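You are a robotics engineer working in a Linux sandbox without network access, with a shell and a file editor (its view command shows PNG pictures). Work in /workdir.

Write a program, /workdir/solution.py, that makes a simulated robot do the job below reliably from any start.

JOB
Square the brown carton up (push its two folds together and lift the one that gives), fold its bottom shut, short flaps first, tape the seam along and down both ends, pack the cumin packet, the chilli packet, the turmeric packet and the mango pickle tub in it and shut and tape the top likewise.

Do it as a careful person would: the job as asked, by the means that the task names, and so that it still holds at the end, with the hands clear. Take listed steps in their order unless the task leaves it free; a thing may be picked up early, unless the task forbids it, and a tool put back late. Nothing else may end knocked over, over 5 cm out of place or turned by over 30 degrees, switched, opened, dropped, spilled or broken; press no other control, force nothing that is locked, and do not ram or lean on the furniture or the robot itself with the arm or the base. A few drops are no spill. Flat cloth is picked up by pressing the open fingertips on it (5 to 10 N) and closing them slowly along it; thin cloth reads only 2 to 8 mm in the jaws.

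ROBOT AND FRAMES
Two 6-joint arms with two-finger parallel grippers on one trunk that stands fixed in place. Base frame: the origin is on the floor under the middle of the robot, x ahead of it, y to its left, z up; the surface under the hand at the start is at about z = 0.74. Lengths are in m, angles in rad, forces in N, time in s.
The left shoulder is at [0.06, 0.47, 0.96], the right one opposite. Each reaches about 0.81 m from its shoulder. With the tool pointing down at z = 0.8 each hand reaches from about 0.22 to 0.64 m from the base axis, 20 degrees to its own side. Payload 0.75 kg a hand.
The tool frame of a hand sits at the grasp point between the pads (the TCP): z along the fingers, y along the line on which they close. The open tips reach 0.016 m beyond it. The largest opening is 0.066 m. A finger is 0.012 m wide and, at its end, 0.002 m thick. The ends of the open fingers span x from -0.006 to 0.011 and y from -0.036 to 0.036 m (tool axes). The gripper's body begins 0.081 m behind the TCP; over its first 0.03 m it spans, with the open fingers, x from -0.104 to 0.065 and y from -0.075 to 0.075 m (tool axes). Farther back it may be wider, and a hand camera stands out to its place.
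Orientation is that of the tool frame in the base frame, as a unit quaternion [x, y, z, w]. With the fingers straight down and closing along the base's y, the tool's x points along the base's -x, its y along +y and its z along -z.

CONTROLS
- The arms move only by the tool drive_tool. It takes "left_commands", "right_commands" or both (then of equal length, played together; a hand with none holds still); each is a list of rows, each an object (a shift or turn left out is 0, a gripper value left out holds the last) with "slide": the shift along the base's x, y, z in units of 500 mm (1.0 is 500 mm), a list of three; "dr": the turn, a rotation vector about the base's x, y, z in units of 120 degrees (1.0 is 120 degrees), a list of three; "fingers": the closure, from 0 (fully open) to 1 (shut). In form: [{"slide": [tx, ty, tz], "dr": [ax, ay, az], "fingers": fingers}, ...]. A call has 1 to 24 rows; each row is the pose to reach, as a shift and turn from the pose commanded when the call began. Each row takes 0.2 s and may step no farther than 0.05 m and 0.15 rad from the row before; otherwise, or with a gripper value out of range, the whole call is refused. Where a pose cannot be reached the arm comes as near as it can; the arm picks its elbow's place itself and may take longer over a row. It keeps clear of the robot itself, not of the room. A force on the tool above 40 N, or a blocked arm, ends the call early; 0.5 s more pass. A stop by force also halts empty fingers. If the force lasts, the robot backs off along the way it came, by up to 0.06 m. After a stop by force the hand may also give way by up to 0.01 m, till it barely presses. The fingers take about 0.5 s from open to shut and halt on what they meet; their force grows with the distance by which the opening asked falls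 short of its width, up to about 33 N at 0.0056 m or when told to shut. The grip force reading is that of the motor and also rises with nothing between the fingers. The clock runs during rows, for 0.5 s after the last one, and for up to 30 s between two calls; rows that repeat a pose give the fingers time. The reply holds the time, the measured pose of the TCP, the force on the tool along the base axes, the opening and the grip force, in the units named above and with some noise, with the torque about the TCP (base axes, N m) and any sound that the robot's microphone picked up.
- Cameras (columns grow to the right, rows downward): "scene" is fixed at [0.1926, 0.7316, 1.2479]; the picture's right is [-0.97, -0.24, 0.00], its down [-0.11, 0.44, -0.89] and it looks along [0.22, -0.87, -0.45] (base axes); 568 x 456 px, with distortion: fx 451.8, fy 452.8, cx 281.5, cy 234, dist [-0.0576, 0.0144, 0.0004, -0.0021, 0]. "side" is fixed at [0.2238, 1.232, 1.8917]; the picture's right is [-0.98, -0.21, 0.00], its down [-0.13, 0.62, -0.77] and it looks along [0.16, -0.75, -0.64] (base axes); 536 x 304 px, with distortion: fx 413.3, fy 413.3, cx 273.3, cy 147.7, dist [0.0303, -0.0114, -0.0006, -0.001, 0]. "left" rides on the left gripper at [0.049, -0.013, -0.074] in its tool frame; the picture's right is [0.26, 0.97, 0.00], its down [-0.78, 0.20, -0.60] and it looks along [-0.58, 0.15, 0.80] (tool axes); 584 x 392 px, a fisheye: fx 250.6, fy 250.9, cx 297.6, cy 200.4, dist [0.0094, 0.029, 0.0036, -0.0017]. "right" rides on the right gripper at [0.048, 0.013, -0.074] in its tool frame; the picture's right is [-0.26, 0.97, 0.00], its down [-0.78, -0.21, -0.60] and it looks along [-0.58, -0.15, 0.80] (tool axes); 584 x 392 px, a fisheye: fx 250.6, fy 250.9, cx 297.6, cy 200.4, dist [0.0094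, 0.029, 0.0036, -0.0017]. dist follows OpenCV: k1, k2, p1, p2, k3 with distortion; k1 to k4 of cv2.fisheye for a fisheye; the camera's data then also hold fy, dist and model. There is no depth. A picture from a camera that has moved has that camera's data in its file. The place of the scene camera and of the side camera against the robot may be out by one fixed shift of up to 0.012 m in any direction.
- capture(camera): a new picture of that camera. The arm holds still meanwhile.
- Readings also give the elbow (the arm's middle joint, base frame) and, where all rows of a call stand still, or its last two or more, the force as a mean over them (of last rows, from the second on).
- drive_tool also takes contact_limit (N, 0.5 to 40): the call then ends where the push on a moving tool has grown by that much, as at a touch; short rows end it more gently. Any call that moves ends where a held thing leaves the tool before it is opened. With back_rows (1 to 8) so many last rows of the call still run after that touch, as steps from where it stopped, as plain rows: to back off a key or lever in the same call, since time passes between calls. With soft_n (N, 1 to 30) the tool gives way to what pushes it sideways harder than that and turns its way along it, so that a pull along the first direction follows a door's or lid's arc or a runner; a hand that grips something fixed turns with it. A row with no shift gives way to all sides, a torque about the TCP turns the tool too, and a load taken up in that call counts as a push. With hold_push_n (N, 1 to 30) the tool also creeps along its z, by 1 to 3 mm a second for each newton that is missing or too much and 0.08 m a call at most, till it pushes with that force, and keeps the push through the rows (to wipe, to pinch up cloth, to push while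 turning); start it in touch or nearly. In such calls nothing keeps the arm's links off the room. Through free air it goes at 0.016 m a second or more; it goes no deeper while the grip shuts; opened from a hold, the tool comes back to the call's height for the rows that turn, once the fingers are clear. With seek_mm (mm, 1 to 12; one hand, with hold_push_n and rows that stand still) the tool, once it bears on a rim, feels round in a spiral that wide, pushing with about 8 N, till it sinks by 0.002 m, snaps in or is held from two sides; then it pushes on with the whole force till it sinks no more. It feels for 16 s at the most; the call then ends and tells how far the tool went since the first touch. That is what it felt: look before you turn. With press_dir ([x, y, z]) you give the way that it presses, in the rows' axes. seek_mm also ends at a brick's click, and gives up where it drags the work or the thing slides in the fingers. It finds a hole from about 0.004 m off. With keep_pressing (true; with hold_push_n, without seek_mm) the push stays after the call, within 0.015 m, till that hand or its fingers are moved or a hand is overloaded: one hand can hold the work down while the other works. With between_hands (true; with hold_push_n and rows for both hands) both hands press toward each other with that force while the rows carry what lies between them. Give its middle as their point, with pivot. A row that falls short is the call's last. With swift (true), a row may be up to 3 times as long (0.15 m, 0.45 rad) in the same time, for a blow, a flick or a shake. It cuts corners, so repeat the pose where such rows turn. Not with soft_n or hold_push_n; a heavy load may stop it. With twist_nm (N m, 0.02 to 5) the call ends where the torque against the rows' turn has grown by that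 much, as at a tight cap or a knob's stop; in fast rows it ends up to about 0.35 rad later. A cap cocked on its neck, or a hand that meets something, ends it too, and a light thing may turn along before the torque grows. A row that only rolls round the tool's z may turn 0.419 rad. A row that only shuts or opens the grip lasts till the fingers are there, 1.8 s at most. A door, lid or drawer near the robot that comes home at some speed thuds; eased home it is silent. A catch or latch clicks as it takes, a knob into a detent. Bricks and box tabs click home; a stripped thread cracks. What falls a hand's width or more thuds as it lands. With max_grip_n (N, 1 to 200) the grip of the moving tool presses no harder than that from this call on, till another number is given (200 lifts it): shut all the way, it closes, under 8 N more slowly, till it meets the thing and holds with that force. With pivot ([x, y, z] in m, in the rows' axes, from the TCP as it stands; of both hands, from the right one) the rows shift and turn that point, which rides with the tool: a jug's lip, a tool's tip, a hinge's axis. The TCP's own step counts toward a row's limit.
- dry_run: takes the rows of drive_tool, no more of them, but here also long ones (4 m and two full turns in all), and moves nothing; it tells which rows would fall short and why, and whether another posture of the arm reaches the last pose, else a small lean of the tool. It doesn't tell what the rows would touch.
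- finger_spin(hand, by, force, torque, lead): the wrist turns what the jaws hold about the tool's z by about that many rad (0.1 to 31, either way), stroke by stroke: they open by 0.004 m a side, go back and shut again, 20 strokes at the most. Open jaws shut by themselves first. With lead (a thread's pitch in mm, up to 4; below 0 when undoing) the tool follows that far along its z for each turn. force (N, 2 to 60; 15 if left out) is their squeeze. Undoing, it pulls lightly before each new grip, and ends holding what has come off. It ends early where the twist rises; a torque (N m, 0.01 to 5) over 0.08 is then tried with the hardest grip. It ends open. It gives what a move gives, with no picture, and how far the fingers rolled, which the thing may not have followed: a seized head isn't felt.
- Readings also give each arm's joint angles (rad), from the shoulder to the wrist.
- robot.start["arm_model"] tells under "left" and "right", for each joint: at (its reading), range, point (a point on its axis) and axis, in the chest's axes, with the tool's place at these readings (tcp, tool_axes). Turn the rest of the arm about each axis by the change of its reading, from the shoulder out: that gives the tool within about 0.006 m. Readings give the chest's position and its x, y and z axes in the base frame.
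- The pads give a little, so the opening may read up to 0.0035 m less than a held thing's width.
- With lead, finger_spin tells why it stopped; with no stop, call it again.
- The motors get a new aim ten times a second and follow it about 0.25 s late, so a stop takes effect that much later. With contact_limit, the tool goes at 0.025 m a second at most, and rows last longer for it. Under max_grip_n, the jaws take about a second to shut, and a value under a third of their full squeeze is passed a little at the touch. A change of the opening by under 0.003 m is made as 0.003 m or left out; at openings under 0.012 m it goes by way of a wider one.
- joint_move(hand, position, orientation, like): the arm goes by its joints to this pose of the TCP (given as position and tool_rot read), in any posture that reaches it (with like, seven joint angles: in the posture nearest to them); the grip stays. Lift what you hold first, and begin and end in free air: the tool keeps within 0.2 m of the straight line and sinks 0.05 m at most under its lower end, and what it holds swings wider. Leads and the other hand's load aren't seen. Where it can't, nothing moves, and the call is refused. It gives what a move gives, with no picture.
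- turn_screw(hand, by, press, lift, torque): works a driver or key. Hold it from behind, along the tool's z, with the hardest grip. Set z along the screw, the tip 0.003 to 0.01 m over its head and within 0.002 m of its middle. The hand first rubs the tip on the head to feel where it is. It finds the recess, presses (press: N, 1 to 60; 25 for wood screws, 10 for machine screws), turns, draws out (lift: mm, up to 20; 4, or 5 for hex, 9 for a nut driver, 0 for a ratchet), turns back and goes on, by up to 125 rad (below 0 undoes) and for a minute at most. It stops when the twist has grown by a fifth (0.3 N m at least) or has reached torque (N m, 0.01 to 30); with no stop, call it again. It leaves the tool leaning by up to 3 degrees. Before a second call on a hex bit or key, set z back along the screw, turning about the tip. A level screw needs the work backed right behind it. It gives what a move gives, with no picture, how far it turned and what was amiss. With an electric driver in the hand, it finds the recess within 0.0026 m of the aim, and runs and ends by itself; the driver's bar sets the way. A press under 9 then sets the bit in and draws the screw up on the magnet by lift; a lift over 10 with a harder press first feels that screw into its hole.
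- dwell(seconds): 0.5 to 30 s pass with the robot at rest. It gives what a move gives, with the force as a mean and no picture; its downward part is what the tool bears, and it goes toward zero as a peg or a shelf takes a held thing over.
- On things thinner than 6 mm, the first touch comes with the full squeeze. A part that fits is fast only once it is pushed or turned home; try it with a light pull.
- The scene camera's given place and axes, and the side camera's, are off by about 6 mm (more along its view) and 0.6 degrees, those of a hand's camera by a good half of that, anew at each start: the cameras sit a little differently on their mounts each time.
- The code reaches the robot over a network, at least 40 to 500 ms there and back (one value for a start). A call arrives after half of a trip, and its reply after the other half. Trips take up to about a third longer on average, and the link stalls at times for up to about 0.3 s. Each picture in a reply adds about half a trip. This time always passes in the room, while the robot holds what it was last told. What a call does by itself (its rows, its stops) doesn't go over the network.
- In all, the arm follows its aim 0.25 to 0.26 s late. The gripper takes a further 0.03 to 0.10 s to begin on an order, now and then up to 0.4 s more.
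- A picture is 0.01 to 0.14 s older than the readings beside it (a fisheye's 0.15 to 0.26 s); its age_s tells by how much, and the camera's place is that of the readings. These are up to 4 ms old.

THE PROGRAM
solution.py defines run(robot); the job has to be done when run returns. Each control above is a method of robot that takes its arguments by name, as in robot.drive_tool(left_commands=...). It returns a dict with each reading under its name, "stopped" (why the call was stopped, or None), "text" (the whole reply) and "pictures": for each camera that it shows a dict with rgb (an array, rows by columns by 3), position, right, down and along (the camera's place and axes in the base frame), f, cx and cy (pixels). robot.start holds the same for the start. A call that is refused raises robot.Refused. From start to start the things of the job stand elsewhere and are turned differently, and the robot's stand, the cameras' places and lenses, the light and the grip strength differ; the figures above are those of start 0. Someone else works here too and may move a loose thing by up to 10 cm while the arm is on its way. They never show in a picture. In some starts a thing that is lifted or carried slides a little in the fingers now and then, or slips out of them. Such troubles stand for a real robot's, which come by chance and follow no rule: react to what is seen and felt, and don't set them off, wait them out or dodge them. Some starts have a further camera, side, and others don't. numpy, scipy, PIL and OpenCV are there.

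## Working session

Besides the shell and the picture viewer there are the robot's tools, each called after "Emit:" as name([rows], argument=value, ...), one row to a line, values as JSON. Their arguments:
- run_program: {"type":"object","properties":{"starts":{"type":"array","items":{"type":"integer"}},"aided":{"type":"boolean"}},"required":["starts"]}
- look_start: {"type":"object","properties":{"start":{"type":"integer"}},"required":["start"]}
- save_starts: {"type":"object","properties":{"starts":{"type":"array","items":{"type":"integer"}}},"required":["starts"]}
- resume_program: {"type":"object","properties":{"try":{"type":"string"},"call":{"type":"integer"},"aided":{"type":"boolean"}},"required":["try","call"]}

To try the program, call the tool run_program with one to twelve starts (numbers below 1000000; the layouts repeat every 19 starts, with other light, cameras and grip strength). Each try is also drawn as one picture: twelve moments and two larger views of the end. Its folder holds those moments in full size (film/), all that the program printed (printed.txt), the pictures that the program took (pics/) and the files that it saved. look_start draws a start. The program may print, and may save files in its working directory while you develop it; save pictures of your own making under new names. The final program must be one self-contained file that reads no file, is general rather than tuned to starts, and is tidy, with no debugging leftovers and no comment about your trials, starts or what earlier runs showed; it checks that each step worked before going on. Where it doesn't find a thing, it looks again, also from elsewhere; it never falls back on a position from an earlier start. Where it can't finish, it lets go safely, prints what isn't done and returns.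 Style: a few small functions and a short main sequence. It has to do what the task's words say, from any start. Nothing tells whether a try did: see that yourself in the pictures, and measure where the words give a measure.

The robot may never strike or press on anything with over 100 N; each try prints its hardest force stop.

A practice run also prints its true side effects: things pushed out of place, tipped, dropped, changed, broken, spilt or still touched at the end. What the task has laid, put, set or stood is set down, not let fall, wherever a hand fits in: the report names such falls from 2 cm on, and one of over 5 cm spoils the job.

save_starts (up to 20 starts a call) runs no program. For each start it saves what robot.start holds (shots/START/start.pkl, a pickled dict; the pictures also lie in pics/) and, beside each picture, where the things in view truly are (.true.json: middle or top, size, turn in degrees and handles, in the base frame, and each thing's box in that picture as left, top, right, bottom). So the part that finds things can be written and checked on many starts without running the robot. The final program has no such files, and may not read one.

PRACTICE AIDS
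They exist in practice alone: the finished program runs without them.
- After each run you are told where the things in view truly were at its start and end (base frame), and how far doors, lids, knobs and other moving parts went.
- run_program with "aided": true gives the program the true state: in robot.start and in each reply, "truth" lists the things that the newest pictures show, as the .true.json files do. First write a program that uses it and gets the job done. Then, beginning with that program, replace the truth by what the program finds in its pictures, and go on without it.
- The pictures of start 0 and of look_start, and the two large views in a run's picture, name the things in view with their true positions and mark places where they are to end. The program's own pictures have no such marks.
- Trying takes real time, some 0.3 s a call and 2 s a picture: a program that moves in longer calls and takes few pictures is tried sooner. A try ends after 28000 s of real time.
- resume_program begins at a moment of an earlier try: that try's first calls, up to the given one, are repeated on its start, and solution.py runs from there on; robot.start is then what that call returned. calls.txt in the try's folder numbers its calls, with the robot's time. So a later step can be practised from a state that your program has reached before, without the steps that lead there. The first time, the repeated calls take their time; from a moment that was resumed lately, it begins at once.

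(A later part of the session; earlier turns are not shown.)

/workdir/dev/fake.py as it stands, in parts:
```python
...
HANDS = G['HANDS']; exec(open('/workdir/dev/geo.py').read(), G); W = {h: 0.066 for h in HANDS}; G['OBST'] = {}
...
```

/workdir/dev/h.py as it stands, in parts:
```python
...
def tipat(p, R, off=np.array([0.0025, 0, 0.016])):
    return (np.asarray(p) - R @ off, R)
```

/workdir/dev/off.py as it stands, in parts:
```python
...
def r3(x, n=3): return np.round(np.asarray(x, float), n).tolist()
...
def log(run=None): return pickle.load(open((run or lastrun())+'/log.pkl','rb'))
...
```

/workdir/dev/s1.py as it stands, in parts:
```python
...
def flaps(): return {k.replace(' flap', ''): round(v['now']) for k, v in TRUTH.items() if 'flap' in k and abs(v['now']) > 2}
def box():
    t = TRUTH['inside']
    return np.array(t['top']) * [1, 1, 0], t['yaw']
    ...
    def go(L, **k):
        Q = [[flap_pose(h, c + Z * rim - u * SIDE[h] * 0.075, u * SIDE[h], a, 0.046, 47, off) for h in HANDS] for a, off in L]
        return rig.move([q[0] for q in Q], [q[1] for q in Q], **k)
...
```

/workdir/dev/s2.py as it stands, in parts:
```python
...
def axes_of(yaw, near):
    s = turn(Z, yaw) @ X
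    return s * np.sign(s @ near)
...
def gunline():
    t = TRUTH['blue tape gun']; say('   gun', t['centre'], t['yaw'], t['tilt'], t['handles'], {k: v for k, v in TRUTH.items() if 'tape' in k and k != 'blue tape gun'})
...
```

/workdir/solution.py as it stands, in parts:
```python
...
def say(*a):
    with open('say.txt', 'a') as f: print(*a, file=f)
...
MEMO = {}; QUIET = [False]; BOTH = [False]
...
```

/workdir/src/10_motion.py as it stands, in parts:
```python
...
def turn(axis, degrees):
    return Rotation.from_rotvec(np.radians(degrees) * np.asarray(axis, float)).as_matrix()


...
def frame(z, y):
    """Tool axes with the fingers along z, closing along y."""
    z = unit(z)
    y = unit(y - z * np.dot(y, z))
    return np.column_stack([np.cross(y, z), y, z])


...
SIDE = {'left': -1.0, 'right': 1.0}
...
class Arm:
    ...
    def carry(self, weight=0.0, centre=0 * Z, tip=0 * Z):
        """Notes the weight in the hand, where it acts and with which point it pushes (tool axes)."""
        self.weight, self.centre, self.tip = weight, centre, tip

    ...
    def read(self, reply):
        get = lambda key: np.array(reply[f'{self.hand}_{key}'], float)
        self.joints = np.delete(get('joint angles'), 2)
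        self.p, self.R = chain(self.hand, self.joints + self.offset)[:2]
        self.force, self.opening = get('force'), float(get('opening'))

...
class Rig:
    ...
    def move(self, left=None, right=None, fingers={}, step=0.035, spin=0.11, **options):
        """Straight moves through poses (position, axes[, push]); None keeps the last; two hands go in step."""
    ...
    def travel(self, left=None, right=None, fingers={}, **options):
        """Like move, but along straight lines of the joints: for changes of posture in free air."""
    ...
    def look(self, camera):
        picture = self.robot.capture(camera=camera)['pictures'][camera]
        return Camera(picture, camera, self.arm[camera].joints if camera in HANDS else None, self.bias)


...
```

```bash
cd /workdir; cat dev/s2.py dev/s3.py dev/e18.py dev/e19.py
```

```text
def touching(R, point, normal, w=0.0):
    """pose whose fingertips touch the plane through point from the side of normal"""
    C = np.array([[x, y, 0.0] for x in (-0.0075, 0.0075) for y in (-w / 2 - 0.003, w / 2 + 0.003)]) @ R.T
    return tipat(point - normal * (C @ normal).min(), R)
def axes_of(yaw, near):
    s = turn(Z, yaw) @ X
    return s * np.sign(s @ near)
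def short_flaps(rig, rim, most=138, hold=3):
    c, yaw = box(); s = axes_of(yaw, Y); a = np.cross(s, Z)
    def pose(h, angle, off=0.0, radius=0.048):
        inward = s * SIDE[h]; f = np.radians(angle)
        along, normal = Z * np.cos(f) + inward * np.sin(f), Z * np.sin(f) - inward * np.cos(f)
        t = np.radians(np.interp(angle, [0, 45, 125], [42, 36, 22]))
        R = turn(s, -12) @ frame(inward * np.sin(t) - Z * np.cos(t), s)
        return touching(R, c + Z * (rim - 0.004) - inward * 0.105 + a * 0.02 + along * radius + normal * (0.002 + off), normal)
    go = lambda L, **k: rig.move(*[[pose(h, *l) for l in L] for h in HANDS], **k)
    go([(0, 0.04, 0.06)], fingers={'left': 1, 'right': 1})
    go([(0, 0.015)])
    go([(an,) for an in np.linspace(5, most, 10)], free=False, step=0.013)
    rig.robot.dwell(seconds=hold); held = flaps()
    go([(105,), (85,), (68, 0.004), (60, 0.03), (60, 0.07)], free=False, step=0.02)
    note('short', held, flaps(), box())
def first_long(rig, rim):
    c, yaw = box(); s = axes_of(yaw, Y); a = np.cross(s, Z); c = c + Z * rim
    hold = lambda z: [tipat(c + a * 0.028 + Z * z, turn(s, 4) @ frame(-Z, s))]
    hinge = c - a * 0.075
    def pinch(angle, depth):
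        Q = turn(s, angle)
        return tipat(hinge + Q @ Z * 0.058 - s * (0.101 - depth), Q @ frame(s, -a))
    rig.travel(hold(0.09), [pinch(0, -0.07)], fingers={'left': 0, 'right': 0})
    rig.move(hold(0.045), [pinch(0, -0.02)])
    rig.move(hold(-0.014), None, free=False, step=0.01); say(flaps())
    rig.go('right', pinch(0, 0.018), step=0.015)
    rig.go('right', fingers=1, free=False)
    rig.look('scene')
    rig.go('right', pinch(15, 0.018), pinch(30, 0.018), pinch(45, 0.018), free=False, spin=0.09)
    rig.move(hold(0.09), None, free=False)
    rig.go('right', pinch(60, 0.018), pinch(76, 0.018), free=False, spin=0.09)
    rig.robot.dwell(seconds=3); held = flaps()
    rig.go('right', pinch(60, 0.018), pinch(45, 0.018), free=False)
    rig.go('right', fingers=0.7, free=False)
    rig.go('right', pinch(45, -0.05), free=False)
    note('first', held, flaps(), box())
def swing(rig, goal, rim):
    c, yaw = box(); s = axes_of(yaw, Y); by = np.degrees(np.arctan2(s[0], s[1])) + 90
    pose = lambda c, a, z: (c + turn(Z, a) @ Y * 0.0755 + Z * (rim + z), turn(Z, a) @ frame(-Z, Y))
    rig.travel([pose(c, -by, 0.105)], [([0.33, -0.25, 1.0], frame(-Z, Y))], fingers={'left': 0.2, 'right': 0})
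    rig.go('left', pose(c, -by, 0.062), step=0.015)
    rig.go('left', fingers=1, free=False)
    rig.go('left', *[pose(c + (goal - c) * t, -by * (1 - t), 0.064) for t in np.linspace(0.1, 1, 10)], free=False, step=0.015, spin=0.08)
    rig.go('left', fingers=0.3, free=False)
    rig.go('left', pose(goal, 0, 0.11)); expect(goal, 0)
def long_pose(h, c, u, angle, off=0.0, radius=0.05):
    inward = u * SIDE[h]; f = np.radians(angle)
    along, normal = Z * np.cos(f) + inward * np.sin(f), Z * np.sin(f) - inward * np.cos(f)
    R = frame(inward * np.sin(0.8) - Z * np.cos(0.8), np.cross(Z, inward))
    return touching(R, c - inward * 0.075 + along * radius + normal * (0.002 + off), normal)
def long_flaps(rig, rim):
    c, yaw = box(); u = np.cross(Z, axes_of(yaw, X)); c = c + Z * rim
    P = lambda h, *L: [long_pose(h, c, u, *l) for l in L]
    rig.move(P('left', (0, 0.04, 0.09), (0, 0.02)), P('right', (20, 0.05, 0.07), (30, 0.015)), fingers={'left': 1, 'right': 1})
    rig.go('right', *P('right', (40,), (55,), (70,), (85,)), (*P('right', (90,))[0], -Z * 12), free=False, step=0.015)
    rig.go('left', *P('left', (0, 0.004), (15,), (30,), (45,), (60,), (75,), (85,)), (*P('left', (90,))[0], -Z * 10), free=False, step=0.012)
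    rig.robot.dwell(seconds=2); held = flaps()
    rig.move(*[P(h, (70,), (50, 0.008), (40, 0.05)) for h in HANDS], free=False, step=0.02)
    note('long', held, flaps(), box())
def hold_seam(rig, rim, at=-0.08):
    c, yaw = box(); s = axes_of(yaw, X); u = np.cross(Z, s)
    R = turn(u, -25) @ frame(-Z, u)
    pose = lambda z: touching(R, c + s * at + Z * (rim + 0.002 + z), Z, 0.066)
    rig.go('left', pose(0.08), pose(0.055), fingers=0)
    rig.go('left', pose(0.008), (*pose(0), -Z * 18), free=False, step=0.012)
    note('hold', flaps(), box(), r3(rig.arm['left'].p - pose(0)[0]))
def gunframe(gx, gz):
    gx = unit(gx); gz = unit(gz); return np.column_stack([gx, np.cross(gz, gx), gz])
PHI = 38
IN_GUN = frame([np.sin(np.radians(PHI)), 0, -np.cos(np.radians(PHI))], -Y)
GRIP = np.array([-0.045, -0.017, -0.007]); ROLLER = np.array([0.141, -0.051, 0.0])
def gun_truth():
    t = TRUTH['blue tape gun']; c, h = np.array(t['centre']), np.array(t['handles'][0]); return c, h, t
def gunline():
    t = TRUTH['blue tape gun']; say('   gun', t['centre'], t['yaw'], t['tilt'], t['handles'], {k: v for k, v in TRUTH.items() if 'tape' in k and k != 'blue tape gun'})
def take_gun(rig):
    t = TRUTH['blue tape gun']; G = turn(Z, t['yaw']); g = np.array(t['centre'])
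    p, R = g + G @ GRIP, G @ IN_GUN; MEMO['gun'] = (p, R)
    rig.travel(None, [(p + Z * 0.2, R)], fingers={'right': 0})
    rig.go('right', (p + Z * 0.04, R))
    rig.go('right', (p, R), step=0.015)
    rig.go('right', fingers=1, free=False)
    rig.go('right', (p + Z * 0.03, R), step=0.01)
    rig.go('right', (p + Z * 0.25, R))

def gun_in_hand(rig):
    """roller and gun axes in the tool frame, from the truth"""
    a = rig.arm['right']; c, h, t = gun_truth()
    d = unit(c - h); gy = -unit(a.R[:, 1] - d * (d @ a.R[:, 1])); gz = np.cross(d, gy)
    G = turn(gz, -np.degrees(np.arctan2(0.017, 0.094))) @ np.column_stack([d, gy, gz])
    return a.R.T @ (c + G @ ROLLER - a.p), a.R.T @ G
def roller(rig):
    a = rig.arm['right']; o, G = gun_in_hand(rig); return a.p + a.R @ o, a.R @ G
def gun_at(rig, p, lean=0, push=0 * Z):
    o, G = MEMO['in']; R = turn(Y, -lean) @ gunframe(-Z, -Y) @ G.T
    return np.asarray(p) - R @ o, R, push
def rl(rig):
    p, G = roller(rig); say('    roller', r3(p), 'lean', round(np.degrees(np.arctan2(G[0, 0], -G[2, 0]))), [k for k in TRUTH if 'tape' in k and 'gun' not in k], r3(roller(rig)[0] - rig.arm['right'].p - rig.arm['right'].R @ MEMO['in'][0]))
def view_pose(target, v, d, y=Y):
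    R = frame(-unit(v), y) @ turn(Y, 20)
    return np.asarray(target) + unit(v) * d - R @ [0.049, 0, -0.074], R
PHI = 38; NOSE = np.array([0.15, -0.051, -0.029])
def take_gun(rig):
    t = TRUTH['blue tape gun']; G = turn(Z, t['yaw']); g = np.array(t['centre'])
    p, R = g + G @ GRIP, G @ IN_GUN; MEMO['gun'] = (g, G)
    tipped = lambda a, dz=0, yaw=0: (p + Z * (dz + (turn(Y, a) @ (GRIP - NOSE) - GRIP + NOSE)[2]), turn(Z, yaw) @ G @ turn(Y, a) @ IN_GUN, Z * 3)
    rig.travel(None, [(p + Z * 0.2, R)], fingers={'right': 0})
    rig.go('right', (p + Z * 0.04, R))
    rig.go('right', (p, R), step=0.015)
    rig.go('right', fingers=1, free=False)
    rig.go('right', tipped(10), tipped(25), tipped(40), tipped(55), free=False); gunline(); say(r3(gun_in_hand(rig)[1], 2))
    rig.arm['right'].carry(4.2, IN_GUN.T @ ([0.03, -0.005, -0.005] - GRIP), IN_GUN.T @ (ROLLER - GRIP))
    rig.go('right', tipped(60, 0.04, -10)[:2], tipped(75, 0.12, -50)[:2])
def inspect_near(rig, c):
    l, r = rig.arm['left'], rig.arm['right']
    rig.move([(l.p + [0, 0.01, 0.05], None)], [(r.p + [0.1, -0.2, 0.0], None)], free=False)
    v = [-1, 0.3, 0.7]
    for a in (0, 30, -30, 60, -60, 90, -90):
        p, R = view_pose(c + [-0.1, 0, 0.89], v, 0.2, turn(unit(v), a) @ np.cross(Z, v) * (-1))
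        if joint_margin(joints_for('left', p, R, l.q)) > 0.1: break
    rig.travel([(l.p + Z * 0.05, l.R), (p, R)], fingers={'left': 0}); rig.look('left')
def trial(rig):
    r = rig.arm['right']; l = rig.arm['left']
    r.carry(4.2, IN_GUN.T @ ([0.03, -0.005, -0.005] - GRIP), IN_GUN.T @ (ROLLER - GRIP)); r.shift, r.twist = 0 * Z, np.eye(3)
    c, yaw = box(); y = c[1]; MEMO['in'] = gun_in_hand(rig)
    far, top, near = c[0] + 0.111 + 0.0115, 0.919 + 0.0115, c[0] - 0.107 - 0.0115
    go = lambda *L, **k: (rig.go('right', *[gun_at(rig, *l) for l in L], free=False, **k), rl(rig))
    go(([far + 0.02, y, 0.89], 0), ([far + 0.015, y, 0.862], 0))
    go(([far, y, 0.862], 0, -X * 5), step=0.005)
    go(([far, y, 0.915], 0, -X * 5), step=0.008)
    go(([far - 0.003, y, top + 0.003], 0, -X * 1), ([far - 0.018, y, top + 0.004], 0, -X * 2), step=0.006)
    go(([far - 0.025, y, top - 0.002], 2, -Z * 10), ([far - 0.075, y, top - 0.002], 3, -Z * 10), step=0.008)
    R = turn(X, -40) @ turn(Y, -10) @ frame(-Z, Y)
    side = lambda z: touching(R, c + [0.0, 0.06, 0.919 + z], Z)
    rig.go('left', (l.p + Z * 0.02, None), free=False)
    rig.go('left', (l.p + [0, 0.08, 0.02], None), side(0.03), fingers=1)
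    rig.go('left', side(0.005), (*side(0), -Z * 14), step=0.01, free=False)
    go(([near + 0.11, y, top - 0.002], 10, -Z * 10), step=0.01)
    go(([near + 0.06, y, top - 0.002], 25, -Z * 8), step=0.01, spin=0.06)
    go(([near + 0.025, y, top], 52, -Z * 6), step=0.01, spin=0.06)
    go(([near + 0.005, y, top], 54, -Z * 5), ([near - 0.008, y, top - 0.006], 54, -Z * 2), ([near - 0.006, y, top - 0.02], 54), step=0.005)
    go(([near, y, top - 0.022], 54, X * 5), step=0.006)
    go(([near, y, top - 0.068], 54, X * 5), step=0.006)
    for a in (46, 38, 30):
        go(([near, y, top - 0.068], a, X * 4), spin=0.05)
        if 'snap' in rig.heard: break
    go(([near - 0.03, y, top - 0.06], 40), step=0.008)
    go(([near - 0.04, y, top + 0.05], 32), step=0.02)
    rig.move([(l.p + [0, 0.01, 0.05], None)], [(r.p + [0.1, -0.2, 0.0], None)], free=False); rig.look('scene')
    for tgt, v, d in (([-0.1, 0, 0.89], [-1, 0.3, 0.7], 0.2),):
        for a in (0, 30, -30, 60, -60, 90, -90):
            p, R = view_pose(c + tgt, v, d, turn(unit(v), a) @ np.cross(Z, v) * (-1))
            if joint_margin(joints_for('left', p, R, l.q)) > 0.1: break
        rig.travel([(l.p + Z * 0.05, l.R), (p, R)], fingers={'left': 0}); rig.look('left')
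def trial(rig):
    c, yaw = box(); y = -0.044
    far, top, near = c[0] + 0.111 + 0.0115, 0.919 + 0.0115, 0.323 - 0.107 - 0.0115
    go = lambda *L, **k: (rig.go('right', *[gun_at(rig, *l) for l in L], free=False, **k), rl(rig))
    A = 54
    go(([near + 0.005, y, top], A, -Z * 5), ([near - 0.008, y, top - 0.006], A, -Z * 2), ([near - 0.006, y, top - 0.018], A), step=0.005)
    go(([near, y, top - 0.018], A, X * 9), step=0.006)
    go(([near, y, top - 0.03], A, X * 9), step=0.006)
    go(([near, y, top - 0.04], A, X * 9), step=0.006)
    A = 64
    go(([near, y, top - 0.04], A, X * 5), step=0.006)
    go(([near, y, top - 0.055], A, X * 5), step=0.006)
    go(([near, y, top - 0.07], A, X * 9), step=0.006)
    for a in (46, 38, 30):
        go(([near, y, top - 0.068], a, X * 4), spin=0.05)
        if 'snap' in rig.heard: break
    go(([near - 0.03, y, top - 0.06], 40), ([near - 0.04, y, top + 0.05], 32), step=0.02)
    inspect_near(rig, c)
```

```bash
cd /workdir; cat dev/off.py dev/geo.py dev/fake.py dev/cal.py dev/cal3.py dev/e15.py
```

```text
import sys, glob, json, pickle, os
from PIL import Image
for _f in sorted(glob.glob('/workdir/src/[0-8]*.py')): exec(compile(open(_f).read(),_f,'exec'))
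Cam=Camera
np.set_printoptions(linewidth=200,suppress=True,precision=4)
def r3(x, n=3): return np.round(np.asarray(x, float), n).tolist()
def loadpic(path):
    d = json.load(open(path.replace('.png', '.json'))); d['rgb'] = np.array(Image.open(path).convert('RGB')); return d
def draw(cam, segs, scale=1.5, col=(255, 0, 255), img=None, gain=1.0):
    if img is None:
        img = cv2.resize(np.clip(cam.rgb * gain, 0, 255).astype(np.uint8), None, fx=scale, fy=scale, interpolation=cv2.INTER_CUBIC)
    for a, b in segs:
        P = np.linspace(a, b, 16); uv = (cam.project(P) + 0.5) * scale - 0.5
        if np.abs(uv).max() < 1e4: cv2.polylines(img, [np.round(uv * 16).astype(np.int32)], False, col, 1, cv2.LINE_AA, 4)
    return img
def sheet(imgs, out, cols=3):
    H = max(i.shape[0] for i in imgs); W = max(i.shape[1] for i in imgs); rows = (len(imgs) + cols - 1) // cols
    m = np.zeros((H * rows, W * cols, 3), np.uint8)
    for k, i in enumerate(imgs): m[(k // cols) * H:(k // cols) * H + i.shape[0], (k % cols) * W:(k % cols) * W + i.shape[1]] = i
    Image.fromarray(m).save(out)
def loop(P): return [(P[i], P[(i + 1) % len(P)]) for i in range(len(P))]
def lastrun(): return sorted(glob.glob('/workdir/runs/*'))[-1]
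def rectify(cam, o, ex, ey, xr, yr, res=0.0004, gain=1.0, grid=0.02):
    xs = np.arange(xr[0], xr[1], res); ys = np.arange(yr[0], yr[1], res)
    X = np.asarray(o) + xs[None, :, None] * np.asarray(ex) + ys[:, None, None] * np.asarray(ey)
    uv = cam.project(X).astype(np.float32)
    im = cv2.remap(np.clip(cam.rgb * gain, 0, 255).astype(np.uint8), uv[..., 0], uv[..., 1], cv2.INTER_CUBIC)
    if grid:
        ov = im.copy()
        for g in np.arange(np.ceil(xr[0] / grid), xr[1] / grid):
            i = int(round((g * grid - xr[0]) / res)); cv2.line(ov, (i, 0), (i, len(ys)), (255, 0, 0), 1)
        for g in np.arange(np.ceil(yr[0] / grid), yr[1] / grid):
            i = int(round((g * grid - yr[0]) / res)); cv2.line(ov, (0, i), (len(xs), i), (255, 0, 0), 1)
        im = cv2.addWeighted(im, 0.7, ov, 0.3, 0)
        for g in np.arange(np.ceil(xr[0] / grid), xr[1] / grid):
            cv2.putText(im, f'{g*grid*1000:.0f}', (int((g * grid - xr[0]) / res) + 1, 10), 0, 0.35, (255, 255, 0), 1)
        for g in np.arange(np.ceil(yr[0] / grid), yr[1] / grid):
            cv2.putText(im, f'{g*grid*1000:.0f}', (1, int((g * grid - yr[0]) / res) - 1), 0, 0.35, (255, 255, 0), 1)
    return im
def plot(series, w=260, h=200, title='', rng=None):
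    im = np.full((h, w, 3), 255, np.uint8); A = np.vstack([np.c_[x, y] for x, y in series])
    lo, hi = (A.min(0), A.max(0)) if rng is None else (np.array(rng[0]), np.array(rng[1]))
    T = lambda P: ((P - lo) / (hi - lo + 1e-9) * [w - 20, -(h - 30)] + [10, h - 10]).astype(np.int32)
    cv2.line(im, tuple(T(np.array([lo[0], 0]))), tuple(T(np.array([hi[0], 0]))), (200, 200, 200))
    for (x, y), c in zip(series, [(255, 0, 0), (0, 150, 0), (0, 0, 255), (200, 120, 0), (150, 0, 150), (0, 150, 150)] * 5):
        P = T(np.c_[x, y]); cv2.polylines(im, [P], False, c, 1, cv2.LINE_AA)
        for p in P: cv2.circle(im, tuple(p), 1, c, -1)
    cv2.putText(im, f'{title} y {lo[1]:.3g}..{hi[1]:.3g}', (2, 12), 0, 0.4, (0, 0, 0), 1)
    return im

def log(run=None): return pickle.load(open((run or lastrun())+'/log.pkl','rb'))
def shots(run=None, out='/workdir/tmp/a.png', cols=3, scale=0.9, sel=None, cams=None, gain=1.4):
    P=[e for e in log(run) if e['cam'] and (cams is None or e['cam'] in cams)]
    if sel is not None: P=[P[i] for i in sel] if not isinstance(sel,slice) else P[sel]
    ims=[]
    for e in P:
        im=draw(Cam(e['pic']),[],scale,gain=gain); cv2.putText(im,f"#{e['n']} {e['cam']}",(4,14),0,0.5,(255,255,0),1); ims.append(im)
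    sheet(ims,out,cols)
def truth(s):
    T = {}
    for f in glob.glob(f'/workdir/shots/{s}/pics/*.true.json'): T.update({t['name'].replace('brown carton ', ''): t for t in json.load(open(f))['things']})
    return T
def flat_truth(T):
    t = T['inside']
    yaw = t['yaw'] + 90
    return np.array(t['top']) * [1, 1, 0] + turn(Z, yaw) @ X * 0.0447, yaw
def aabb(x, y, z): return block([np.mean(x), np.mean(y), np.mean(z)], np.eye(3), [abs(np.diff(v)[0]) for v in (x, y, z)])
def hand_blocks(w):
    B = {'body': aabb((-0.032, 0.032), (-0.075, 0.075), (-0.081, -0.11)), 'motor': aabb((-0.035, 0.035), (-0.03, 0.03), (-0.11, -0.22)),
         'd405': aabb((-0.104, -0.06), (-0.021, 0.021), (-0.096, -0.135)), 'bracket': aabb((-0.065, -0.03), (-0.012, 0.012), (-0.115, -0.135)),
         'fish': aabb((0.04, 0.065), (-0.025, 0.025), (-0.07, -0.1))}
    for s in (-1, 1):
        for k, (z0, z1) in enumerate(((0.016, 0.004), (0.004, -0.012), (-0.012, -0.035), (-0.035, -0.081))):
            d = 0.016 - (z0 + z1) / 2
            B[f'f{k}{"+-"[s < 0]}'] = aabb((-0.006 - d * 0.25, 0.011 + d * 0.15), (s * w / 2, s * (w / 2 + 0.002 + min(d * 0.5, 0.04))), (z0, z1))
    return B
GUNB = {'handle': aabb((-0.153, -0.035), (-0.028, -0.006), (-0.018, 0.018)), 'roll': aabb((-0.012, 0.084), (-0.04, 0.056), (-0.025, 0.027)),
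        'plate': aabb((-0.04, 0.13), (-0.06, -0.02), (-0.029, -0.025)), 'roller': aabb((0.131, 0.151), (-0.061, -0.041), (-0.025, 0.025))}
_S = np.array([p + (1,) for p in product(np.linspace(-1, 1, 5), repeat=3) if max(map(abs, p)) == 1])
def bdist(A, B):
    best = (9, '', '')
    for P, Q in ((A, B), (B, A)):
        pts = np.array([_S @ b.T for b in P.values()])
        for kb, b in Q.items():
            h = np.linalg.norm(b[:, :3], axis=0); d = np.abs((pts - b[:, 3]) @ (b[:, :3] / h)) - h
            d = (np.linalg.norm(np.maximum(d, 0), axis=-1) + np.minimum(d.max(-1), 0)).min(1); i = d.argmin()
            if d[i] < best[0]: best = (d[i], list(P)[i], kb) if P is A else (d[i], kb, list(P)[i])
    return best
def put(B, p, R): return {k: placed(b[None], p, R)[0] for k, b in B.items()}
def arm_blocks(hand, q, w):
    p, R, ax, pt = chain(hand, q); B = put(hand_blocks(w), p, R)
    for k, (a, b) in {'fore': (pt[2], pt[3]), 'upper': (pt[1], pt[2])}.items(): B[k] = block((a + b) / 2, frame(b - a, ax[1]), (0.06, 0.07, np.linalg.norm(b - a) + 0.04))
    return B
ROOM = {'platform': aabb((-0.3, 0.18), (-0.8, 0.8), (0.5, 0.833)), 'table': aabb((0.21, 0.9), (-0.9, 0.5), (0.6, 0.74))}
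# offline dry run of solution.py from its RESUME state: checks joints, prints margins
import sys, pickle, base64, os, numpy as np
os.chdir('/workdir/tmp')
src = open('/workdir/solution.py').read(); G = {}; exec(compile(src, 'solution.py', 'exec'), G)
from scipy.spatial.transform import Rotation
HANDS = G['HANDS']; exec(open('/workdir/dev/geo.py').read(), G); W = {h: 0.066 for h in HANDS}; G['OBST'] = {}
class Fake:
    Refused = ValueError
    def __init__(s, start): s.start = start; s.o = dict(start); s.o.pop('truth', None); s.n = 0; s.rig = None
    def out(s):
        for h, a in s.rig.arm.items():
            s.o[h + '_position'] = a.aim[0]; s.o[h + '_tool_rot'] = Rotation.from_matrix(a.aim[1]).as_quat(); s.o[h + '_joint angles'] = np.insert(a.q, 2, 0)
        return dict(s.o, stopped=None, text='')
    def drive_tool(s, **k):
        s.o['time_s'] += 0.7 + 0.2 * len(k.get('left_commands') or k.get('right_commands')); return s.out()
    def dwell(s, seconds): s.o['time_s'] += seconds; return s.out()
    def capture(s, camera): return dict(s.out(), pictures=pickle.load(open('/workdir/shots/0/start.pkl', 'rb'))['pictures'])
run, call = sys.argv[1], int(sys.argv[2])
L = pickle.load(open(f'/workdir/runs/{run}/log.pkl', 'rb'))
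F = Fake(dict([e for e in L if e['n'] <= call and 'left_position' in e['o']][-1]['o']))
Rig, Arm = G['Rig'], G['Arm']; init = Rig.__init__
def ini(s, r): init(s, r); F.rig = s
Rig.__init__ = ini
Q = {h: [] for h in HANDS}; cmd = Arm.command
def c2(s, *a):
    q0 = s.q; o = cmd(s, *a); Q[s.hand].append((s.q, np.abs(s.q - q0).max())); return o
Arm.command = c2
fol = Rig.follow
def f2(s, paths, *a, **k):
    for h in Q: Q[h].clear()
    q0 = {h: s.arm[h].q for h in HANDS}
    for h, f in (a[0] if a else k.get('fingers', {})).items(): W[h] = 0.066 * (1 - f)
    o = fol(s, paths, *a, **k); line = f"#{G['NCALL'][0]} {F.o['time_s']:.0f}s"; bad = False
    for h in paths:
        q = np.array([x[0] for x in Q[h]]); m = min(G['joint_margin'](x) for x in q); d = max(x[1] for x in Q[h])
        line += f" {h[0]} m{m:.2f} d{d:.2f} {np.round(q[-1], 1).tolist()}"; bad |= m < 0.1 or d > 0.3
    worst = {}
    for i in range(max(len(v) for v in Q.values())):
        B = {}
        for h in HANDS:
            q = Q[h][i][0] if Q[h] else q0[h]; B[h] = G['arm_blocks'](h, q, W[h])
            if h == 'right' and s.arm[h].weight > 3:
                p, R = G['chain'](h, q)[:2]; Rg = R @ G['IN_GUN'].T; B[h].update(G['put'](G['GUNB'], p - Rg @ G['GRIP'], Rg))
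        cand = {'LR': G['bdist'](B['left'], B['right'])}
        for h in paths:
            own = {k: v for k, v in B[h].items() if k != 'upper'}
            cand[h[0]] = G['bdist']({k: v for k, v in own.items() if k[:2] != 'f0'}, G['ROOM'])
            if G['OBST']: cand[h[0] + 'o'] = G['bdist']({k: v for k, v in own.items() if k[:2] not in ('f0', 'f1') and k != 'roller'}, G['OBST'])
        for kk, v in cand.items(): worst[kk] = min(worst.get(kk, v), v)
    for kk, v in worst.items():
        if v[0] < (0.03 if kk == 'LR' else 0.012): line += f" [{kk} {v[0]*1000:.0f} {v[1]}/{v[2]}]"; bad = True
    if bad or len(sys.argv) > 3: print(line, '<<<' * int(bad))
    return o
Rig.follow = f2; G['say'] = lambda *a: None; G['note'] = lambda *a: None
G['expect'] = lambda c, yaw: G['TRUTH'].update(inside=dict(top=list(c), yaw=yaw))
if 'GRIP' in G: G['gun_in_hand'] = lambda rig: (G['IN_GUN'].T @ (G['ROLLER'] - G['GRIP']), G['IN_GUN'].T)
G['run'](F); print('end', F.o['time_s'])
exec(open('/workdir/dev/off.py').read())
def brown(cam, blocks):
    uv = np.mgrid[4:cam.rgb.shape[1]:8, 4:cam.rgb.shape[0]:8].reshape(2, -1).T
    t = cam.tint[uv[:, 1], uv[:, 0]]; ok = struck(blocks, cam.p, cam.p + cam.rays(uv)) & (np.abs(t - [0.22, 0.33]).max(1) < 0.17) & (cam.light[uv[:, 1], uv[:, 0]] > 25)
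    ref = np.median(t[ok], 0); d = cam.tint - ref
    return np.minimum((0.2 - np.maximum(np.abs(d.sum(2)), 1.2 * np.abs(d[..., 0] - d[..., 1]))) / 0.15, (cam.light - 12) / 8).astype(np.float32), ref
def fit6(cam, blocks):
    like, ref = brown(cam, blocks); ol = Outline(cam, like); x = np.zeros(6); sig = np.array([.02] * 3 + [.06] * 3)
    proj = lambda x, P: cam.pixels((P - cam.p - x[:3]) @ (rotmat(x[3:]) @ cam.R))
    for gate in (25, 20, 14, 10, 7, 5, 4, 3, 3):
        i, sp, n = silhouette(blocks, cam.p + x[:3]); P = np.einsum('nij,nj->ni', blocks[i], sp)
        u = proj(x, P); N = unit(proj(x, P + n * 0.0005) - u); m, ok = ol.match(u, N, gate)
        f = lambda x: np.r_[((proj(x, P[ok]) - m[ok]) * N[ok]).sum(1) / (gate / 4), x / sig * 0.5]
        r = least_squares(f, x, loss='soft_l1', x_scale=sig); x = r.x
    C = np.linalg.inv(r.jac.T @ r.jac)
    return x, C, ok, u, r.fun[:-6] * gate / 4, ref, ol
if __name__ == '__main__':
  out = {}
  for s in (4, 1, 7):
    o, yaw = flat_truth(truth(s)); B = lying_carton(o, yaw); ims = []
    for e in log(f'runs/031_start{s}'):
        if 'left_position' in e['o']: last = e['o']
        if not e['cam']: continue
        cam = Cam(e['pic']); x, C, ok, u, res, ref, ol = fit6(cam, B); h = e['cam']
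        p = np.array(last[h + '_position']); dt = x[:3] + rotmat(x[3:]) @ (p - cam.p) - (p - cam.p)
        q = np.delete(last[h + '_joint angles'], 2)
        out.setdefault((s, h), []).append(dict(x=x, C=C, q=q, p=p, cp=cam.p, cR=cam.R, ok=ok.mean(), n=e['n'], F=last[h + '_force']))
        if 0: print(s, h[0], r3(q, 1), 'tcp', r3(dt * 1000, 0), 'rot', r3(np.degrees(x[3:]), 1), f'ok {ok.mean():.2f} rms {res.std():.2f} m {res.mean():.2f}', r3(ref, 2), r3(np.sqrt(np.diag(C))[:3].max() * 1000, 1))
        im = draw(cam, [], 0.6, gain=1.3)
        for a, k in zip(u, ok): cv2.circle(im, tuple(np.int32(np.clip(a * 0.6, -999, 999))), 1, (0, 255, 0) if k else (255, 0, 0), -1)
        ims.append(im)
    sheet(ims[::2], f'tmp/c{s}.png', 4)
  pickle.dump(out, open('tmp/cal.pkl', 'wb'))
exec(open('/workdir/dev/cal.py').read().split('if __name__')[0])
import time
class R0:
    def __init__(s): s.bias, s.certainty = np.zeros(36), np.diag(BIAS_SPREAD ** -2.0)
    def calibrate(s, b, c): s.bias, s.certainty = b, c
def cams(run):
    out = []
    for e in log(run):
        if 'left_position' in e['o']: last = e['o']
        if e['cam']: out.append(Camera(e['pic'], e['cam'], np.delete(last[e['cam'] + '_joint angles'], 2) if e['cam'] in HANDS else None))
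    return out
if __name__ == '__main__':
  B0 = {}
  for s in (4, 1, 7):
    o, yaw = flat_truth(truth(s)); C = cams(f'runs/031_start{s}'); rig = R0()
    shape = lambda v: lying_carton(v[:2], v[2], v[3]) + np.outer([0, 0, v[4]], [0, 0, 0, 1])
    g = np.array([o[0] + 0.005, o[1] - 0.005, yaw + 1, 2, 0]); t = time.time()
    ol = [Outline(c, brown(c, shape(g))[0]) for c in C]
    v, sh = fit(rig, shape, g, [0.02, 0.02, 5, 1, 0.002], ol, learn=True)
    print(s, f'{time.time() - t:.1f}s', r3((v[:2] - o[:2]) * 1000, 1), r3(v[2] - yaw, 2), r3(v[3:], 4), r3(sh.min(), 2))
    for h in HANDS:
        b = rig.bias[BIAS[h]]; print('  ', h, r3(b[:3] * 1000, 1), r3(np.degrees(b[3:]), 1))
        W = np.array([np.r_[c.p - c.pose(rig.bias)[0], rotvec(c.R @ c.pose(rig.bias)[1].T)] for c in C if c.name == h])
        print('     wobble', r3(W[:, :3].std(0) * 1000, 1), r3(np.degrees(W[:, 3:].std(0)), 2))
    B0[s] = rig.bias, rig.certainty
  pickle.dump(B0, open('tmp/bias.pkl', 'wb'))
def trial(rig):
    QUIET[0] = True
    rng = np.random.default_rng(1); t = TRUTH['inside']
    c = np.array(t['top']) * [1, 1, 0] + turn(Z, t['yaw'] + 90) @ [0.045, -0.075, 0.75]
    park = lambda h: [([0.30, -SIDE[h] * 0.42, 1.0], frame(-Z, Y))]
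    for h in HANDS:
        rig.travel(**{o: park(o) for o in HANDS if o != h}, fingers={o: 0 for o in HANDS})
        n = 0
        while n < 16:
            az, el, d = np.radians(-SIDE[h] * rng.uniform(20, 200)), np.radians(rng.uniform(35, 88)), rng.uniform(0.27, 0.36)
            R = frame(-v, turn(Z, rng.uniform(-120, 120)) @ Y) @ turn(Y, 22)
            p = c + v * d - R @ [0.049, 0, -0.074]
            q = joints_for(h, p, R, rig.arm[h].q)
            if joint_margin(q) < 0.3 or p[2] < 0.88 or p[0] < 0.2 or abs(q[3]) > 2 or q[2] > 2.6 or (p - 0.2 * R[:, 2])[2] < 1.0 or abs(q[4]) < 0.15: continue
            if rig.travel(**{h: [(p, R)]}): say('stop', rig.reply['text'][-400:]); continue
            rig.look(h); n += 1
```

```bash
cd /workdir; cat shots/4/pics/000_scene.true.json | python3 -c "
import json,sys
d=json.load(sys.stdin)
for t in (d if isinstance(d,list) else d.get('things',d)): print(t)
"; ls runs/040_start4 runs/040_start4/film | head -40; tail -5 runs/040_start4/say.txt | cut -c1-250
```

```text
{'name': 'brown carton', 'centre': [0.324, 0.039, 0.742], 'size': [0.21, 0.101, 0.004], 'yaw': -80.0, 'tilt': 0, 'foot_top_z': [0.74, 0.743]}
{'name': 'cumin packet', 'centre': [0.566, 0.149, 0.758], 'size': [0.048, 0.085, 0.036], 'yaw': -139.0, 'tilt': 0, 'foot_top_z': [0.74, 0.776], 'box': [181, 155, 219, 197]}
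{'name': 'brown carton inside', 'top': [0.28, 0.032, 0.818], 'size': [0.198, 0.138], 'yaw': -80.0}
{'name': 'chilli packet', 'centre': [0.566, 0.027, 0.758], 'size': [0.048, 0.085, 0.036], 'yaw': -84.0, 'tilt': 0, 'foot_top_z': [0.74, 0.776], 'box': [235, 148, 264, 189]}
{'name': 'turmeric packet', 'centre': [0.535, -0.048, 0.758], 'size': [0.048, 0.085, 0.036], 'yaw': -87.0, 'tilt': 0, 'foot_top_z': [0.74, 0.776], 'box': [269, 154, 293, 196]}
{'name': 'mango pickle tub', 'centre': [0.61, -0.126, 0.774], 'size': [0.052, 0.052, 0.068], 'yaw': 177.0, 'tilt': 0, 'foot_top_z': [0.74, 0.808], 'box': [299, 124, 320, 156]}
{'name': 'brown carton back wall', 'centre': [0.349, -0.108, 0.751], 'moves': 'turns', 'axis': [-0.99, -0.17, 0.0], 'pivot': [0.367, -0.212, 0.749], 'now': 178.0, 'shut_open': [90.0, 0.0], 'box': [270, 213, 374, 283]}
{'name': 'brown carton back bottom flap', 'centre': [0.261, -0.123, 0.751], 'handles': [[0.238, -0.162, 0.751]], 'moves': 'turns', 'axis': [0.17, -0.99, 0.0], 'pivot': [0.299, -0.117, 0.751], 'now': 0.0, 'shut_open': [90.0, 0.0], 'box': [287, 253, 386, 315]}
{'name': 'brown carton back top flap', 'centre': [0.437, -0.093, 0.751], 'handles': [[0.466, -0.088, 0.751]], 'moves': 'turns', 'axis': [-0.17, 0.99, 0.0], 'pivot': [0.399, -0.1, 0.751], 'now': 0.0, 'shut_open': [90.0, 0.0], 'box': [262, 195, 351, 239]}
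{'name': 'brown carton front bottom flap', 'centre': [0.236, 0.024, 0.742], 'handles': [[0.201, 0.053, 0.742]], 'moves': 'turns', 'axis': [-0.17, 0.99, 0.0], 'pivot': [0.274, 0.031, 0.742], 'now': 0.0, 'shut_open': [90.0, 0.0], 'box': [240, 283, 322, 333]}
{'name': 'brown carton left wall', 'centre': [0.319, 0.069, 0.748], 'moves': 'turns', 'axis': [-0.99, -0.17, 0.0], 'pivot': [0.331, -0.005, 0.749], 'now': 2.0, 'shut_open': [90.0, 0.0], 'box': [207, 242, 284, 303]}
{'name': 'brown carton left bottom flap', 'centre': [0.235, 0.055, 0.748], 'handles': [[0.21, 0.026, 0.749]], 'moves': 'turns', 'axis': [0.17, -0.98, 0.03], 'pivot': [0.272, 0.061, 0.748], 'now': 0.0, 'shut_open': [90.0, 0.0], 'box': [221, 281, 294, 335]}
{'name': 'brown carton front top flap', 'centre': [0.411, 0.054, 0.742], 'handles': [[0.441, 0.059, 0.742]], 'moves': 'turns', 'axis': [0.17, -0.99, 0.0], 'pivot': [0.374, 0.048, 0.742], 'now': 0.0, 'shut_open': [90.0, 0.0], 'box': [234, 212, 271, 242]}
{'name': 'blue tape gun', 'centre': [0.453, -0.262, 0.769], 'size': [0.307, 0.125, 0.058], 'yaw': -3.0, 'tilt': 0, 'foot_top_z': [0.74, 0.798], 'handles': [[0.359, -0.274, 0.769]], 'box': [353, 126, 406, 255]}
{'name': 'brown carton left top flap', 'centre': [0.402, 0.083, 0.748], 'handles': [[0.432, 0.088, 0.748]], 'moves': 'turns', 'axis': [-0.17, 0.98, -0.03], 'pivot': [0.365, 0.077, 0.748], 'now': 0.0, 'shut_open': [90.0, 0.0], 'box': [201, 213, 270, 263]}
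runs/040_start4:
calls.txt
film
film.png
log.pkl
pics
printed.txt
say.txt
solution.py

runs/040_start4/film:
00_178s.png
01_178s.png
02_189s.png
03_189s.png
04_200s.png
05_200s.png
06_211s.png
07_211s.png
08_223s.png
09_223s.png
10_227s.png
11_227s.png
    roller [0.196, -0.039, 0.863] lean 27 [] [-0.013, 0.003, -0.003]
#116 221s R [0.099,-0.034,1.157] e[-0,-2,-1] 0d F[-1,2,-10] o22 C [0.323, -0.123, 0.866] 0 90    snap
    roller [0.151, -0.038, 0.977] lean 28 [] [-0.012, 0.008, -0.002]
#117 223s L [0.321,0.035,0.982] e[-3,-2,1] 1d F[-0,-1,-6] o0 R [0.199,-0.236,1.156] e[-1,1,1] 1d F[3,4,1] o22 C [0.321, -0.117, 0.866] -1 90   
#118 226s L [0.144,-0.022,0.971] e[-3,-3,-1] 1d F[-0,10,-0] o66 C [0.321, -0.117, 0.866] -1 90   
```

View /workdir/runs/040_start4/film.png

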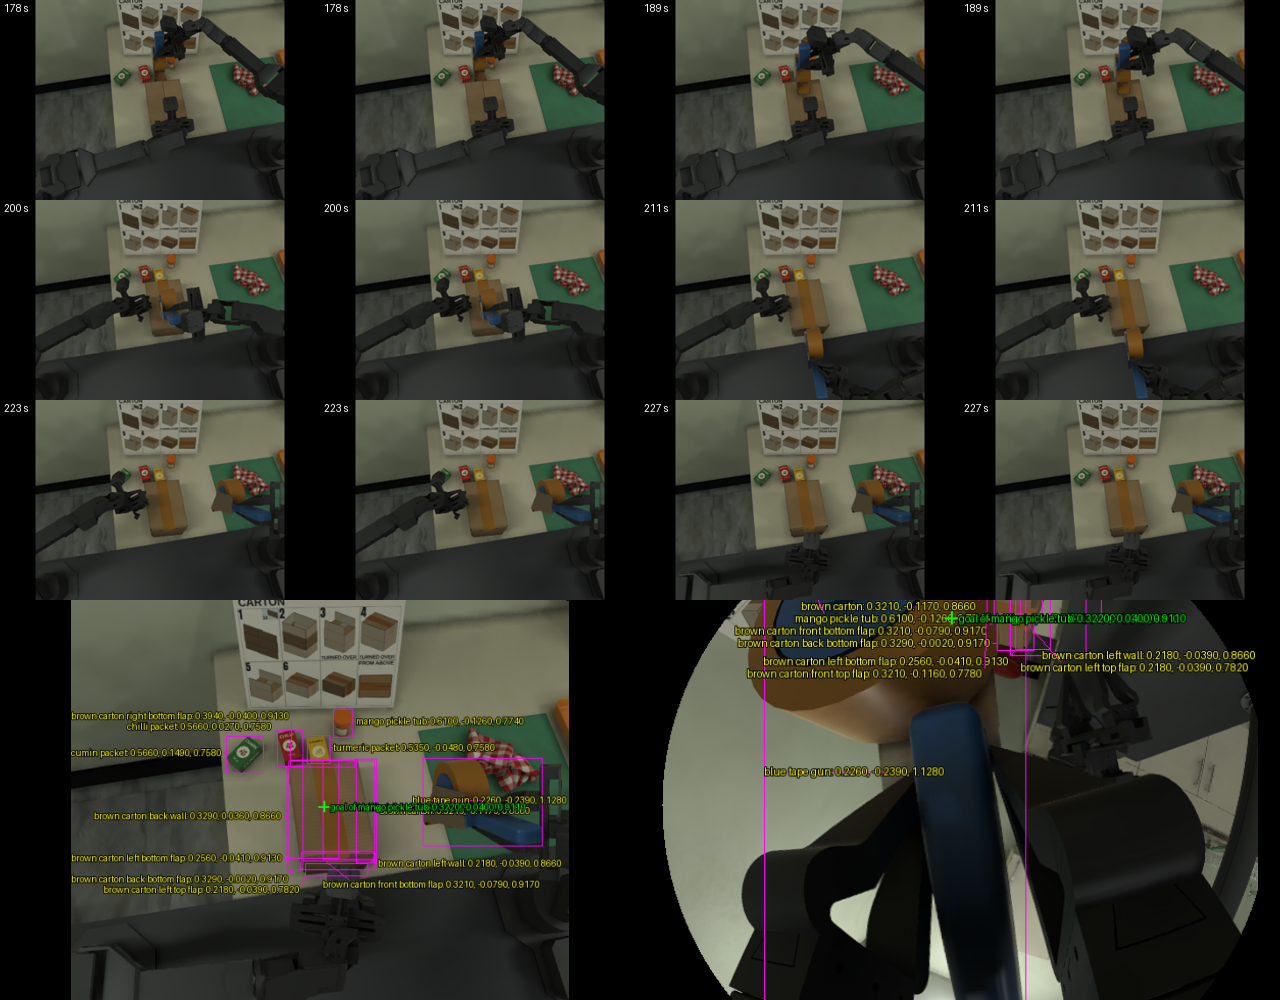

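```bash
cd /workdir; cat runs/029_start4/note.txt; cat > dev/s4.py <<'EOF'
def put_gun(rig):
    g, G = MEMO['gun']; p = g + G @ GRIP; r = rig.arm['right']
    tipped = lambda a, dz=0, yaw=0: (p + Z * (dz + (turn(Y, a) @ (GRIP - NOSE) - GRIP + NOSE)[2]), turn(Z, yaw) @ G @ turn(Y, a) @ IN_GUN)
    rig.go('right', tipped(75, 0.12, -50), tipped(60, 0.04, -10), tipped(50, 0.02))
    rig.go('right', tipped(45), free=False, step=0.01); gunline()
    r.carry(2.0, r.centre * 0, r.tip * 0)
    rig.go('right', tipped(30), tipped(15), tipped(5), tipped(0), free=False, step=0.015); gunline()
    r.carry()
    rig.go('right', fingers=0, free=False)
    rig.go('right', (p + Z * 0.04, None), (p + Z * 0.15, None), free=False); gunline()
def flip_pose(hand, mid, half, roll, yaw=0, f=0):
    s = SIDE[hand]; Q = turn(Z, yaw)
    R = Q @ turn(Y, roll) @ frame(s * Y, s * Z)
    return (*tipat(mid - Q @ Y * s * half, R), Q @ Y * s * f)
def flip(rig):
    c, yaw = box(); s = axes_of(yaw, X); yaw = np.degrees(np.arctan2(s[1], s[0]))
    mid = c + Z * 0.832
    P = lambda *L: [[flip_pose(h, *l) for l in L] for h in HANDS]
    BOTH[0] = True
    rig.travel(*P((mid + Z * 0.17, 0.15, 0, yaw)), fingers={'left': 0.7, 'right': 0.7})
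    rig.move(*P((mid, 0.11, 0, yaw)))
    rig.move(*P((mid, 0.078, 0, yaw, 8)), free=False, step=0.008)
    high = np.array([0.335, c[1], 0.905])
    rig.move(*P((mid + Z * 0.03, 0.078, 0, yaw, 8), (high, 0.078, -20, 0, 8)), free=False, step=0.015); say(box(), flaps())
    rig.move(*P((high, 0.078, -90, 0, 8)), free=False); say(box(), flaps())
    rig.move(*P((high, 0.078, -160, 0, 8), (high - Z * 0.05, 0.078, -180, 0, 8)), free=False, step=0.015); say(box(), flaps())
    low = high * [1, 1, 0] + Z * 0.826
    rig.move(*P((low, 0.078, -180, 0, 8)), free=False, step=0.006)
    rig.move(*P((low, 0.11, -180, 0, 0), (low + Z * 0.17, 0.15, -180)), free=False, step=0.015); say(box(), flaps())
EOF
cat > dev/e20.py <<'EOF'
def trial(rig):
    l = rig.arm['left']
    rig.go('left', ([0.3, 0.2, 1.02], None))
    put_gun(rig); flip(rig); rig.look('scene')
EOF
./mk.sh -r 040_start4 117 dev/h2.py dev/s1.py dev/s2.py dev/s3.py dev/s4.py dev/e20.py; python3 dev/fake.py 040_start4 117 v
python3 - <<'EOF'
exec(open('/workdir/dev/off.py').read())
print(frame(-Y,-Z), frame(Y,Z))
EOF
```

```text
long {'back bottom': 90, 'right bottom': 90, 'front bottom': 90, 'left bottom': 90, 'back top': 4, 'front top': 4} {'back bottom': 50, 'right bottom': 89, 'front bottom': 52, 'left bottom': 89} (array([ 0.323, -0.043,  0.   ]), 0.0)
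hold {'back bottom': 90, 'right bottom': 90, 'front bottom': 86, 'left bottom': 90} (array([ 0.323, -0.041,  0.   ]), -1.0) [-0.001, -0.005, 0.003]
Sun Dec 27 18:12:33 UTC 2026
#118 225s l m0.90 d0.10 [0.6, -0.3, 2.2, 0.7, 0.8, 0.3] 
#119 229s r m0.39 d0.32 [0.5, 0.3, 1.6, 0.1, 1.4, -2.7] <<<
#120 231s r m0.35 d0.05 [0.5, 0.3, 1.7, 0.1, 1.3, -2.7] [r 1 roller/table] <<<
#121 234s r m0.39 d0.37 [0.7, 0.4, 2.3, -1.8, 0.4, -0.7] <<<
#122 235s r m0.79 d0.00 [0.7, 0.4, 2.3, -1.8, 0.4, -0.7] 
#123 237s r m0.78 d0.24 [0.7, -0.0, 2.2, -0.8, 0.6, -1.8] 
#125 245s l m0.85 d0.07 [0.5, 0.2, 2.2, 1.9, 1.3, -0.9] r m0.68 d0.14 [0.2, 0.1, 2.4, 1.7, 1.5, -0.9] 
#126 247s l m0.41 d0.12 [0.6, 0.8, 2.1, 2.1, 1.4, -1.4] r m0.44 d0.13 [0.4, 0.8, 2.3, 2.0, 1.6, -1.5] 
#127 248s l m0.39 d0.02 [0.7, 0.8, 2.0, 2.2, 1.4, -1.4] r m0.43 d0.03 [0.5, 0.8, 2.2, 2.1, 1.6, -1.5] 
#128 250s l m0.44 d0.06 [0.7, 0.6, 2.1, 2.1, 1.3, -1.6] r m0.48 d0.05 [0.4, 0.5, 2.2, 2.0, 1.5, -1.7] 
#129 253s l m0.27 d0.10 [0.7, 0.6, 2.1, 2.1, 1.3, -2.8] r m0.17 d0.10 [0.4, 0.5, 2.2, 2.0, 1.5, -2.9] 
#130 257s l m-0.04 d6.18 [0.7, 0.8, 2.0, 2.2, 1.4, 1.8] r m-0.05 d6.18 [0.4, 0.7, 2.2, 2.1, 1.5, 1.7] <<<
#131 259s l m0.37 d0.02 [0.7, 0.9, 2.0, 2.2, 1.4, 1.8] r m0.40 d0.02 [0.4, 0.8, 2.2, 2.1, 1.6, 1.7] [l 11 body/table] <<<
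#132 263s l m0.37 d0.05 [0.5, 0.2, 2.3, 1.9, 1.3, 2.1] r m0.41 d0.05 [0.2, 0.2, 2.4, 1.8, 1.5, 2.1] [l 11 body/table] <<<
end 262.59999999999997
[[-1.  0. -0.]
 [ 0.  0. -1.]
 [ 0. -1. -0.]] [[-1.  0.  0.]
 [ 0.  0.  1.]
 [ 0.  1.  0.]]
```

```bash
cd /workdir; python3 - <<'EOF'
exec(open('/workdir/dev/off.py').read())
for e in log('runs/022_start4')[-14:]:
    if 'left_position' in e['o']: print(e['n'], r3(np.delete(e['o']['left_joint angles'],2),1), r3(np.delete(e['o']['right_joint angles'],2),1), r3(e['o']['left_position']))
EOF
grep -h "^short\|^first\|^rest" runs/02[3-9]*/note.txt | cut -c1-330 | tail -8
```

```text
37 [0.6, 0.2, 2.0, 0.8, 0.7, 0.1] [0.8, 0.3, 1.7, 0.5, 0.8, -1.0] [0.349, 0.142, 0.897]
38 [0.5, 0.2, 2.2, 1.0, 0.7, -0.3] [0.8, 0.3, 1.7, 0.5, 0.8, -1.0] [0.344, 0.2, 0.863]
39 [0.5, 0.2, 2.2, 1.0, 0.7, -0.3] [0.8, 0.3, 1.7, 0.5, 0.8, -1.0] [0.344, 0.201, 0.863]
40 [0.7, 0.2, 1.9, 0.7, 0.8, 0.3] [0.8, 0.2, 1.7, 0.5, 0.8, -1.0] [0.35, 0.113, 0.944]
41 [-0.0, 0.3, 2.4, 1.6, 1.6, -2.2] [0.6, 0.5, 2.1, 2.1, 1.2, -2.1] [0.343, 0.274, 0.952]
42 [0.0, 0.8, 2.3, 1.6, 1.6, -2.5] [0.7, 0.8, 2.0, 2.2, 1.4, -2.4] [0.34, 0.262, 0.832]
43 [0.1, 0.8, 2.3, 1.7, 1.6, -2.5] [0.7, 0.9, 1.9, 2.3, 1.3, -2.3] [0.341, 0.235, 0.83]
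44 [0.1, 0.7, 2.3, 1.7, 1.5, -2.4] [0.7, 0.8, 1.9, 2.3, 1.3, -2.3] [0.34, 0.234, 0.865]
45 [0.1, 0.5, 2.3, 1.7, 1.5, -1.9] [0.7, 0.6, 2.0, 2.2, 1.2, -1.8] [0.343, 0.234, 0.918]
46 [0.1, 0.5, 2.3, 1.7, 1.5, -0.7] [0.7, 0.6, 2.0, 2.2, 1.2, -0.6] [0.343, 0.235, 0.911]
47 [0.2, 0.6, 2.2, 1.8, 1.5, -0.8] [0.7, 0.7, 2.0, 2.2, 1.3, -0.7] [0.357, 0.204, 0.878]
48 [0.2, 0.7, 2.2, 1.8, 1.5, -0.8] [0.7, 0.8, 2.0, 2.2, 1.3, -0.7] [0.358, 0.203, 0.869]
49 [0.1, 0.7, 2.3, 1.6, 1.6, -0.8] [0.6, 0.7, 2.1, 2.1, 1.4, -0.7] [0.35, 0.245, 0.865]
short {'left bottom': 110, 'right bottom': 109} {'left bottom': 63, 'right bottom': 62} (array([0.335, 0.083, 0.   ]), -98.0)
short {'left bottom': 126, 'right bottom': 118} {'left bottom': 72, 'right bottom': 67} (array([0.334, 0.083, 0.   ]), -97.0)
first {'left bottom': 89, 'right bottom': 88, 'front bottom': 72} {'left bottom': 88, 'right bottom': 83, 'front bottom': 39} (array([0.319, 0.1  , 0.   ]), -105.0)
```

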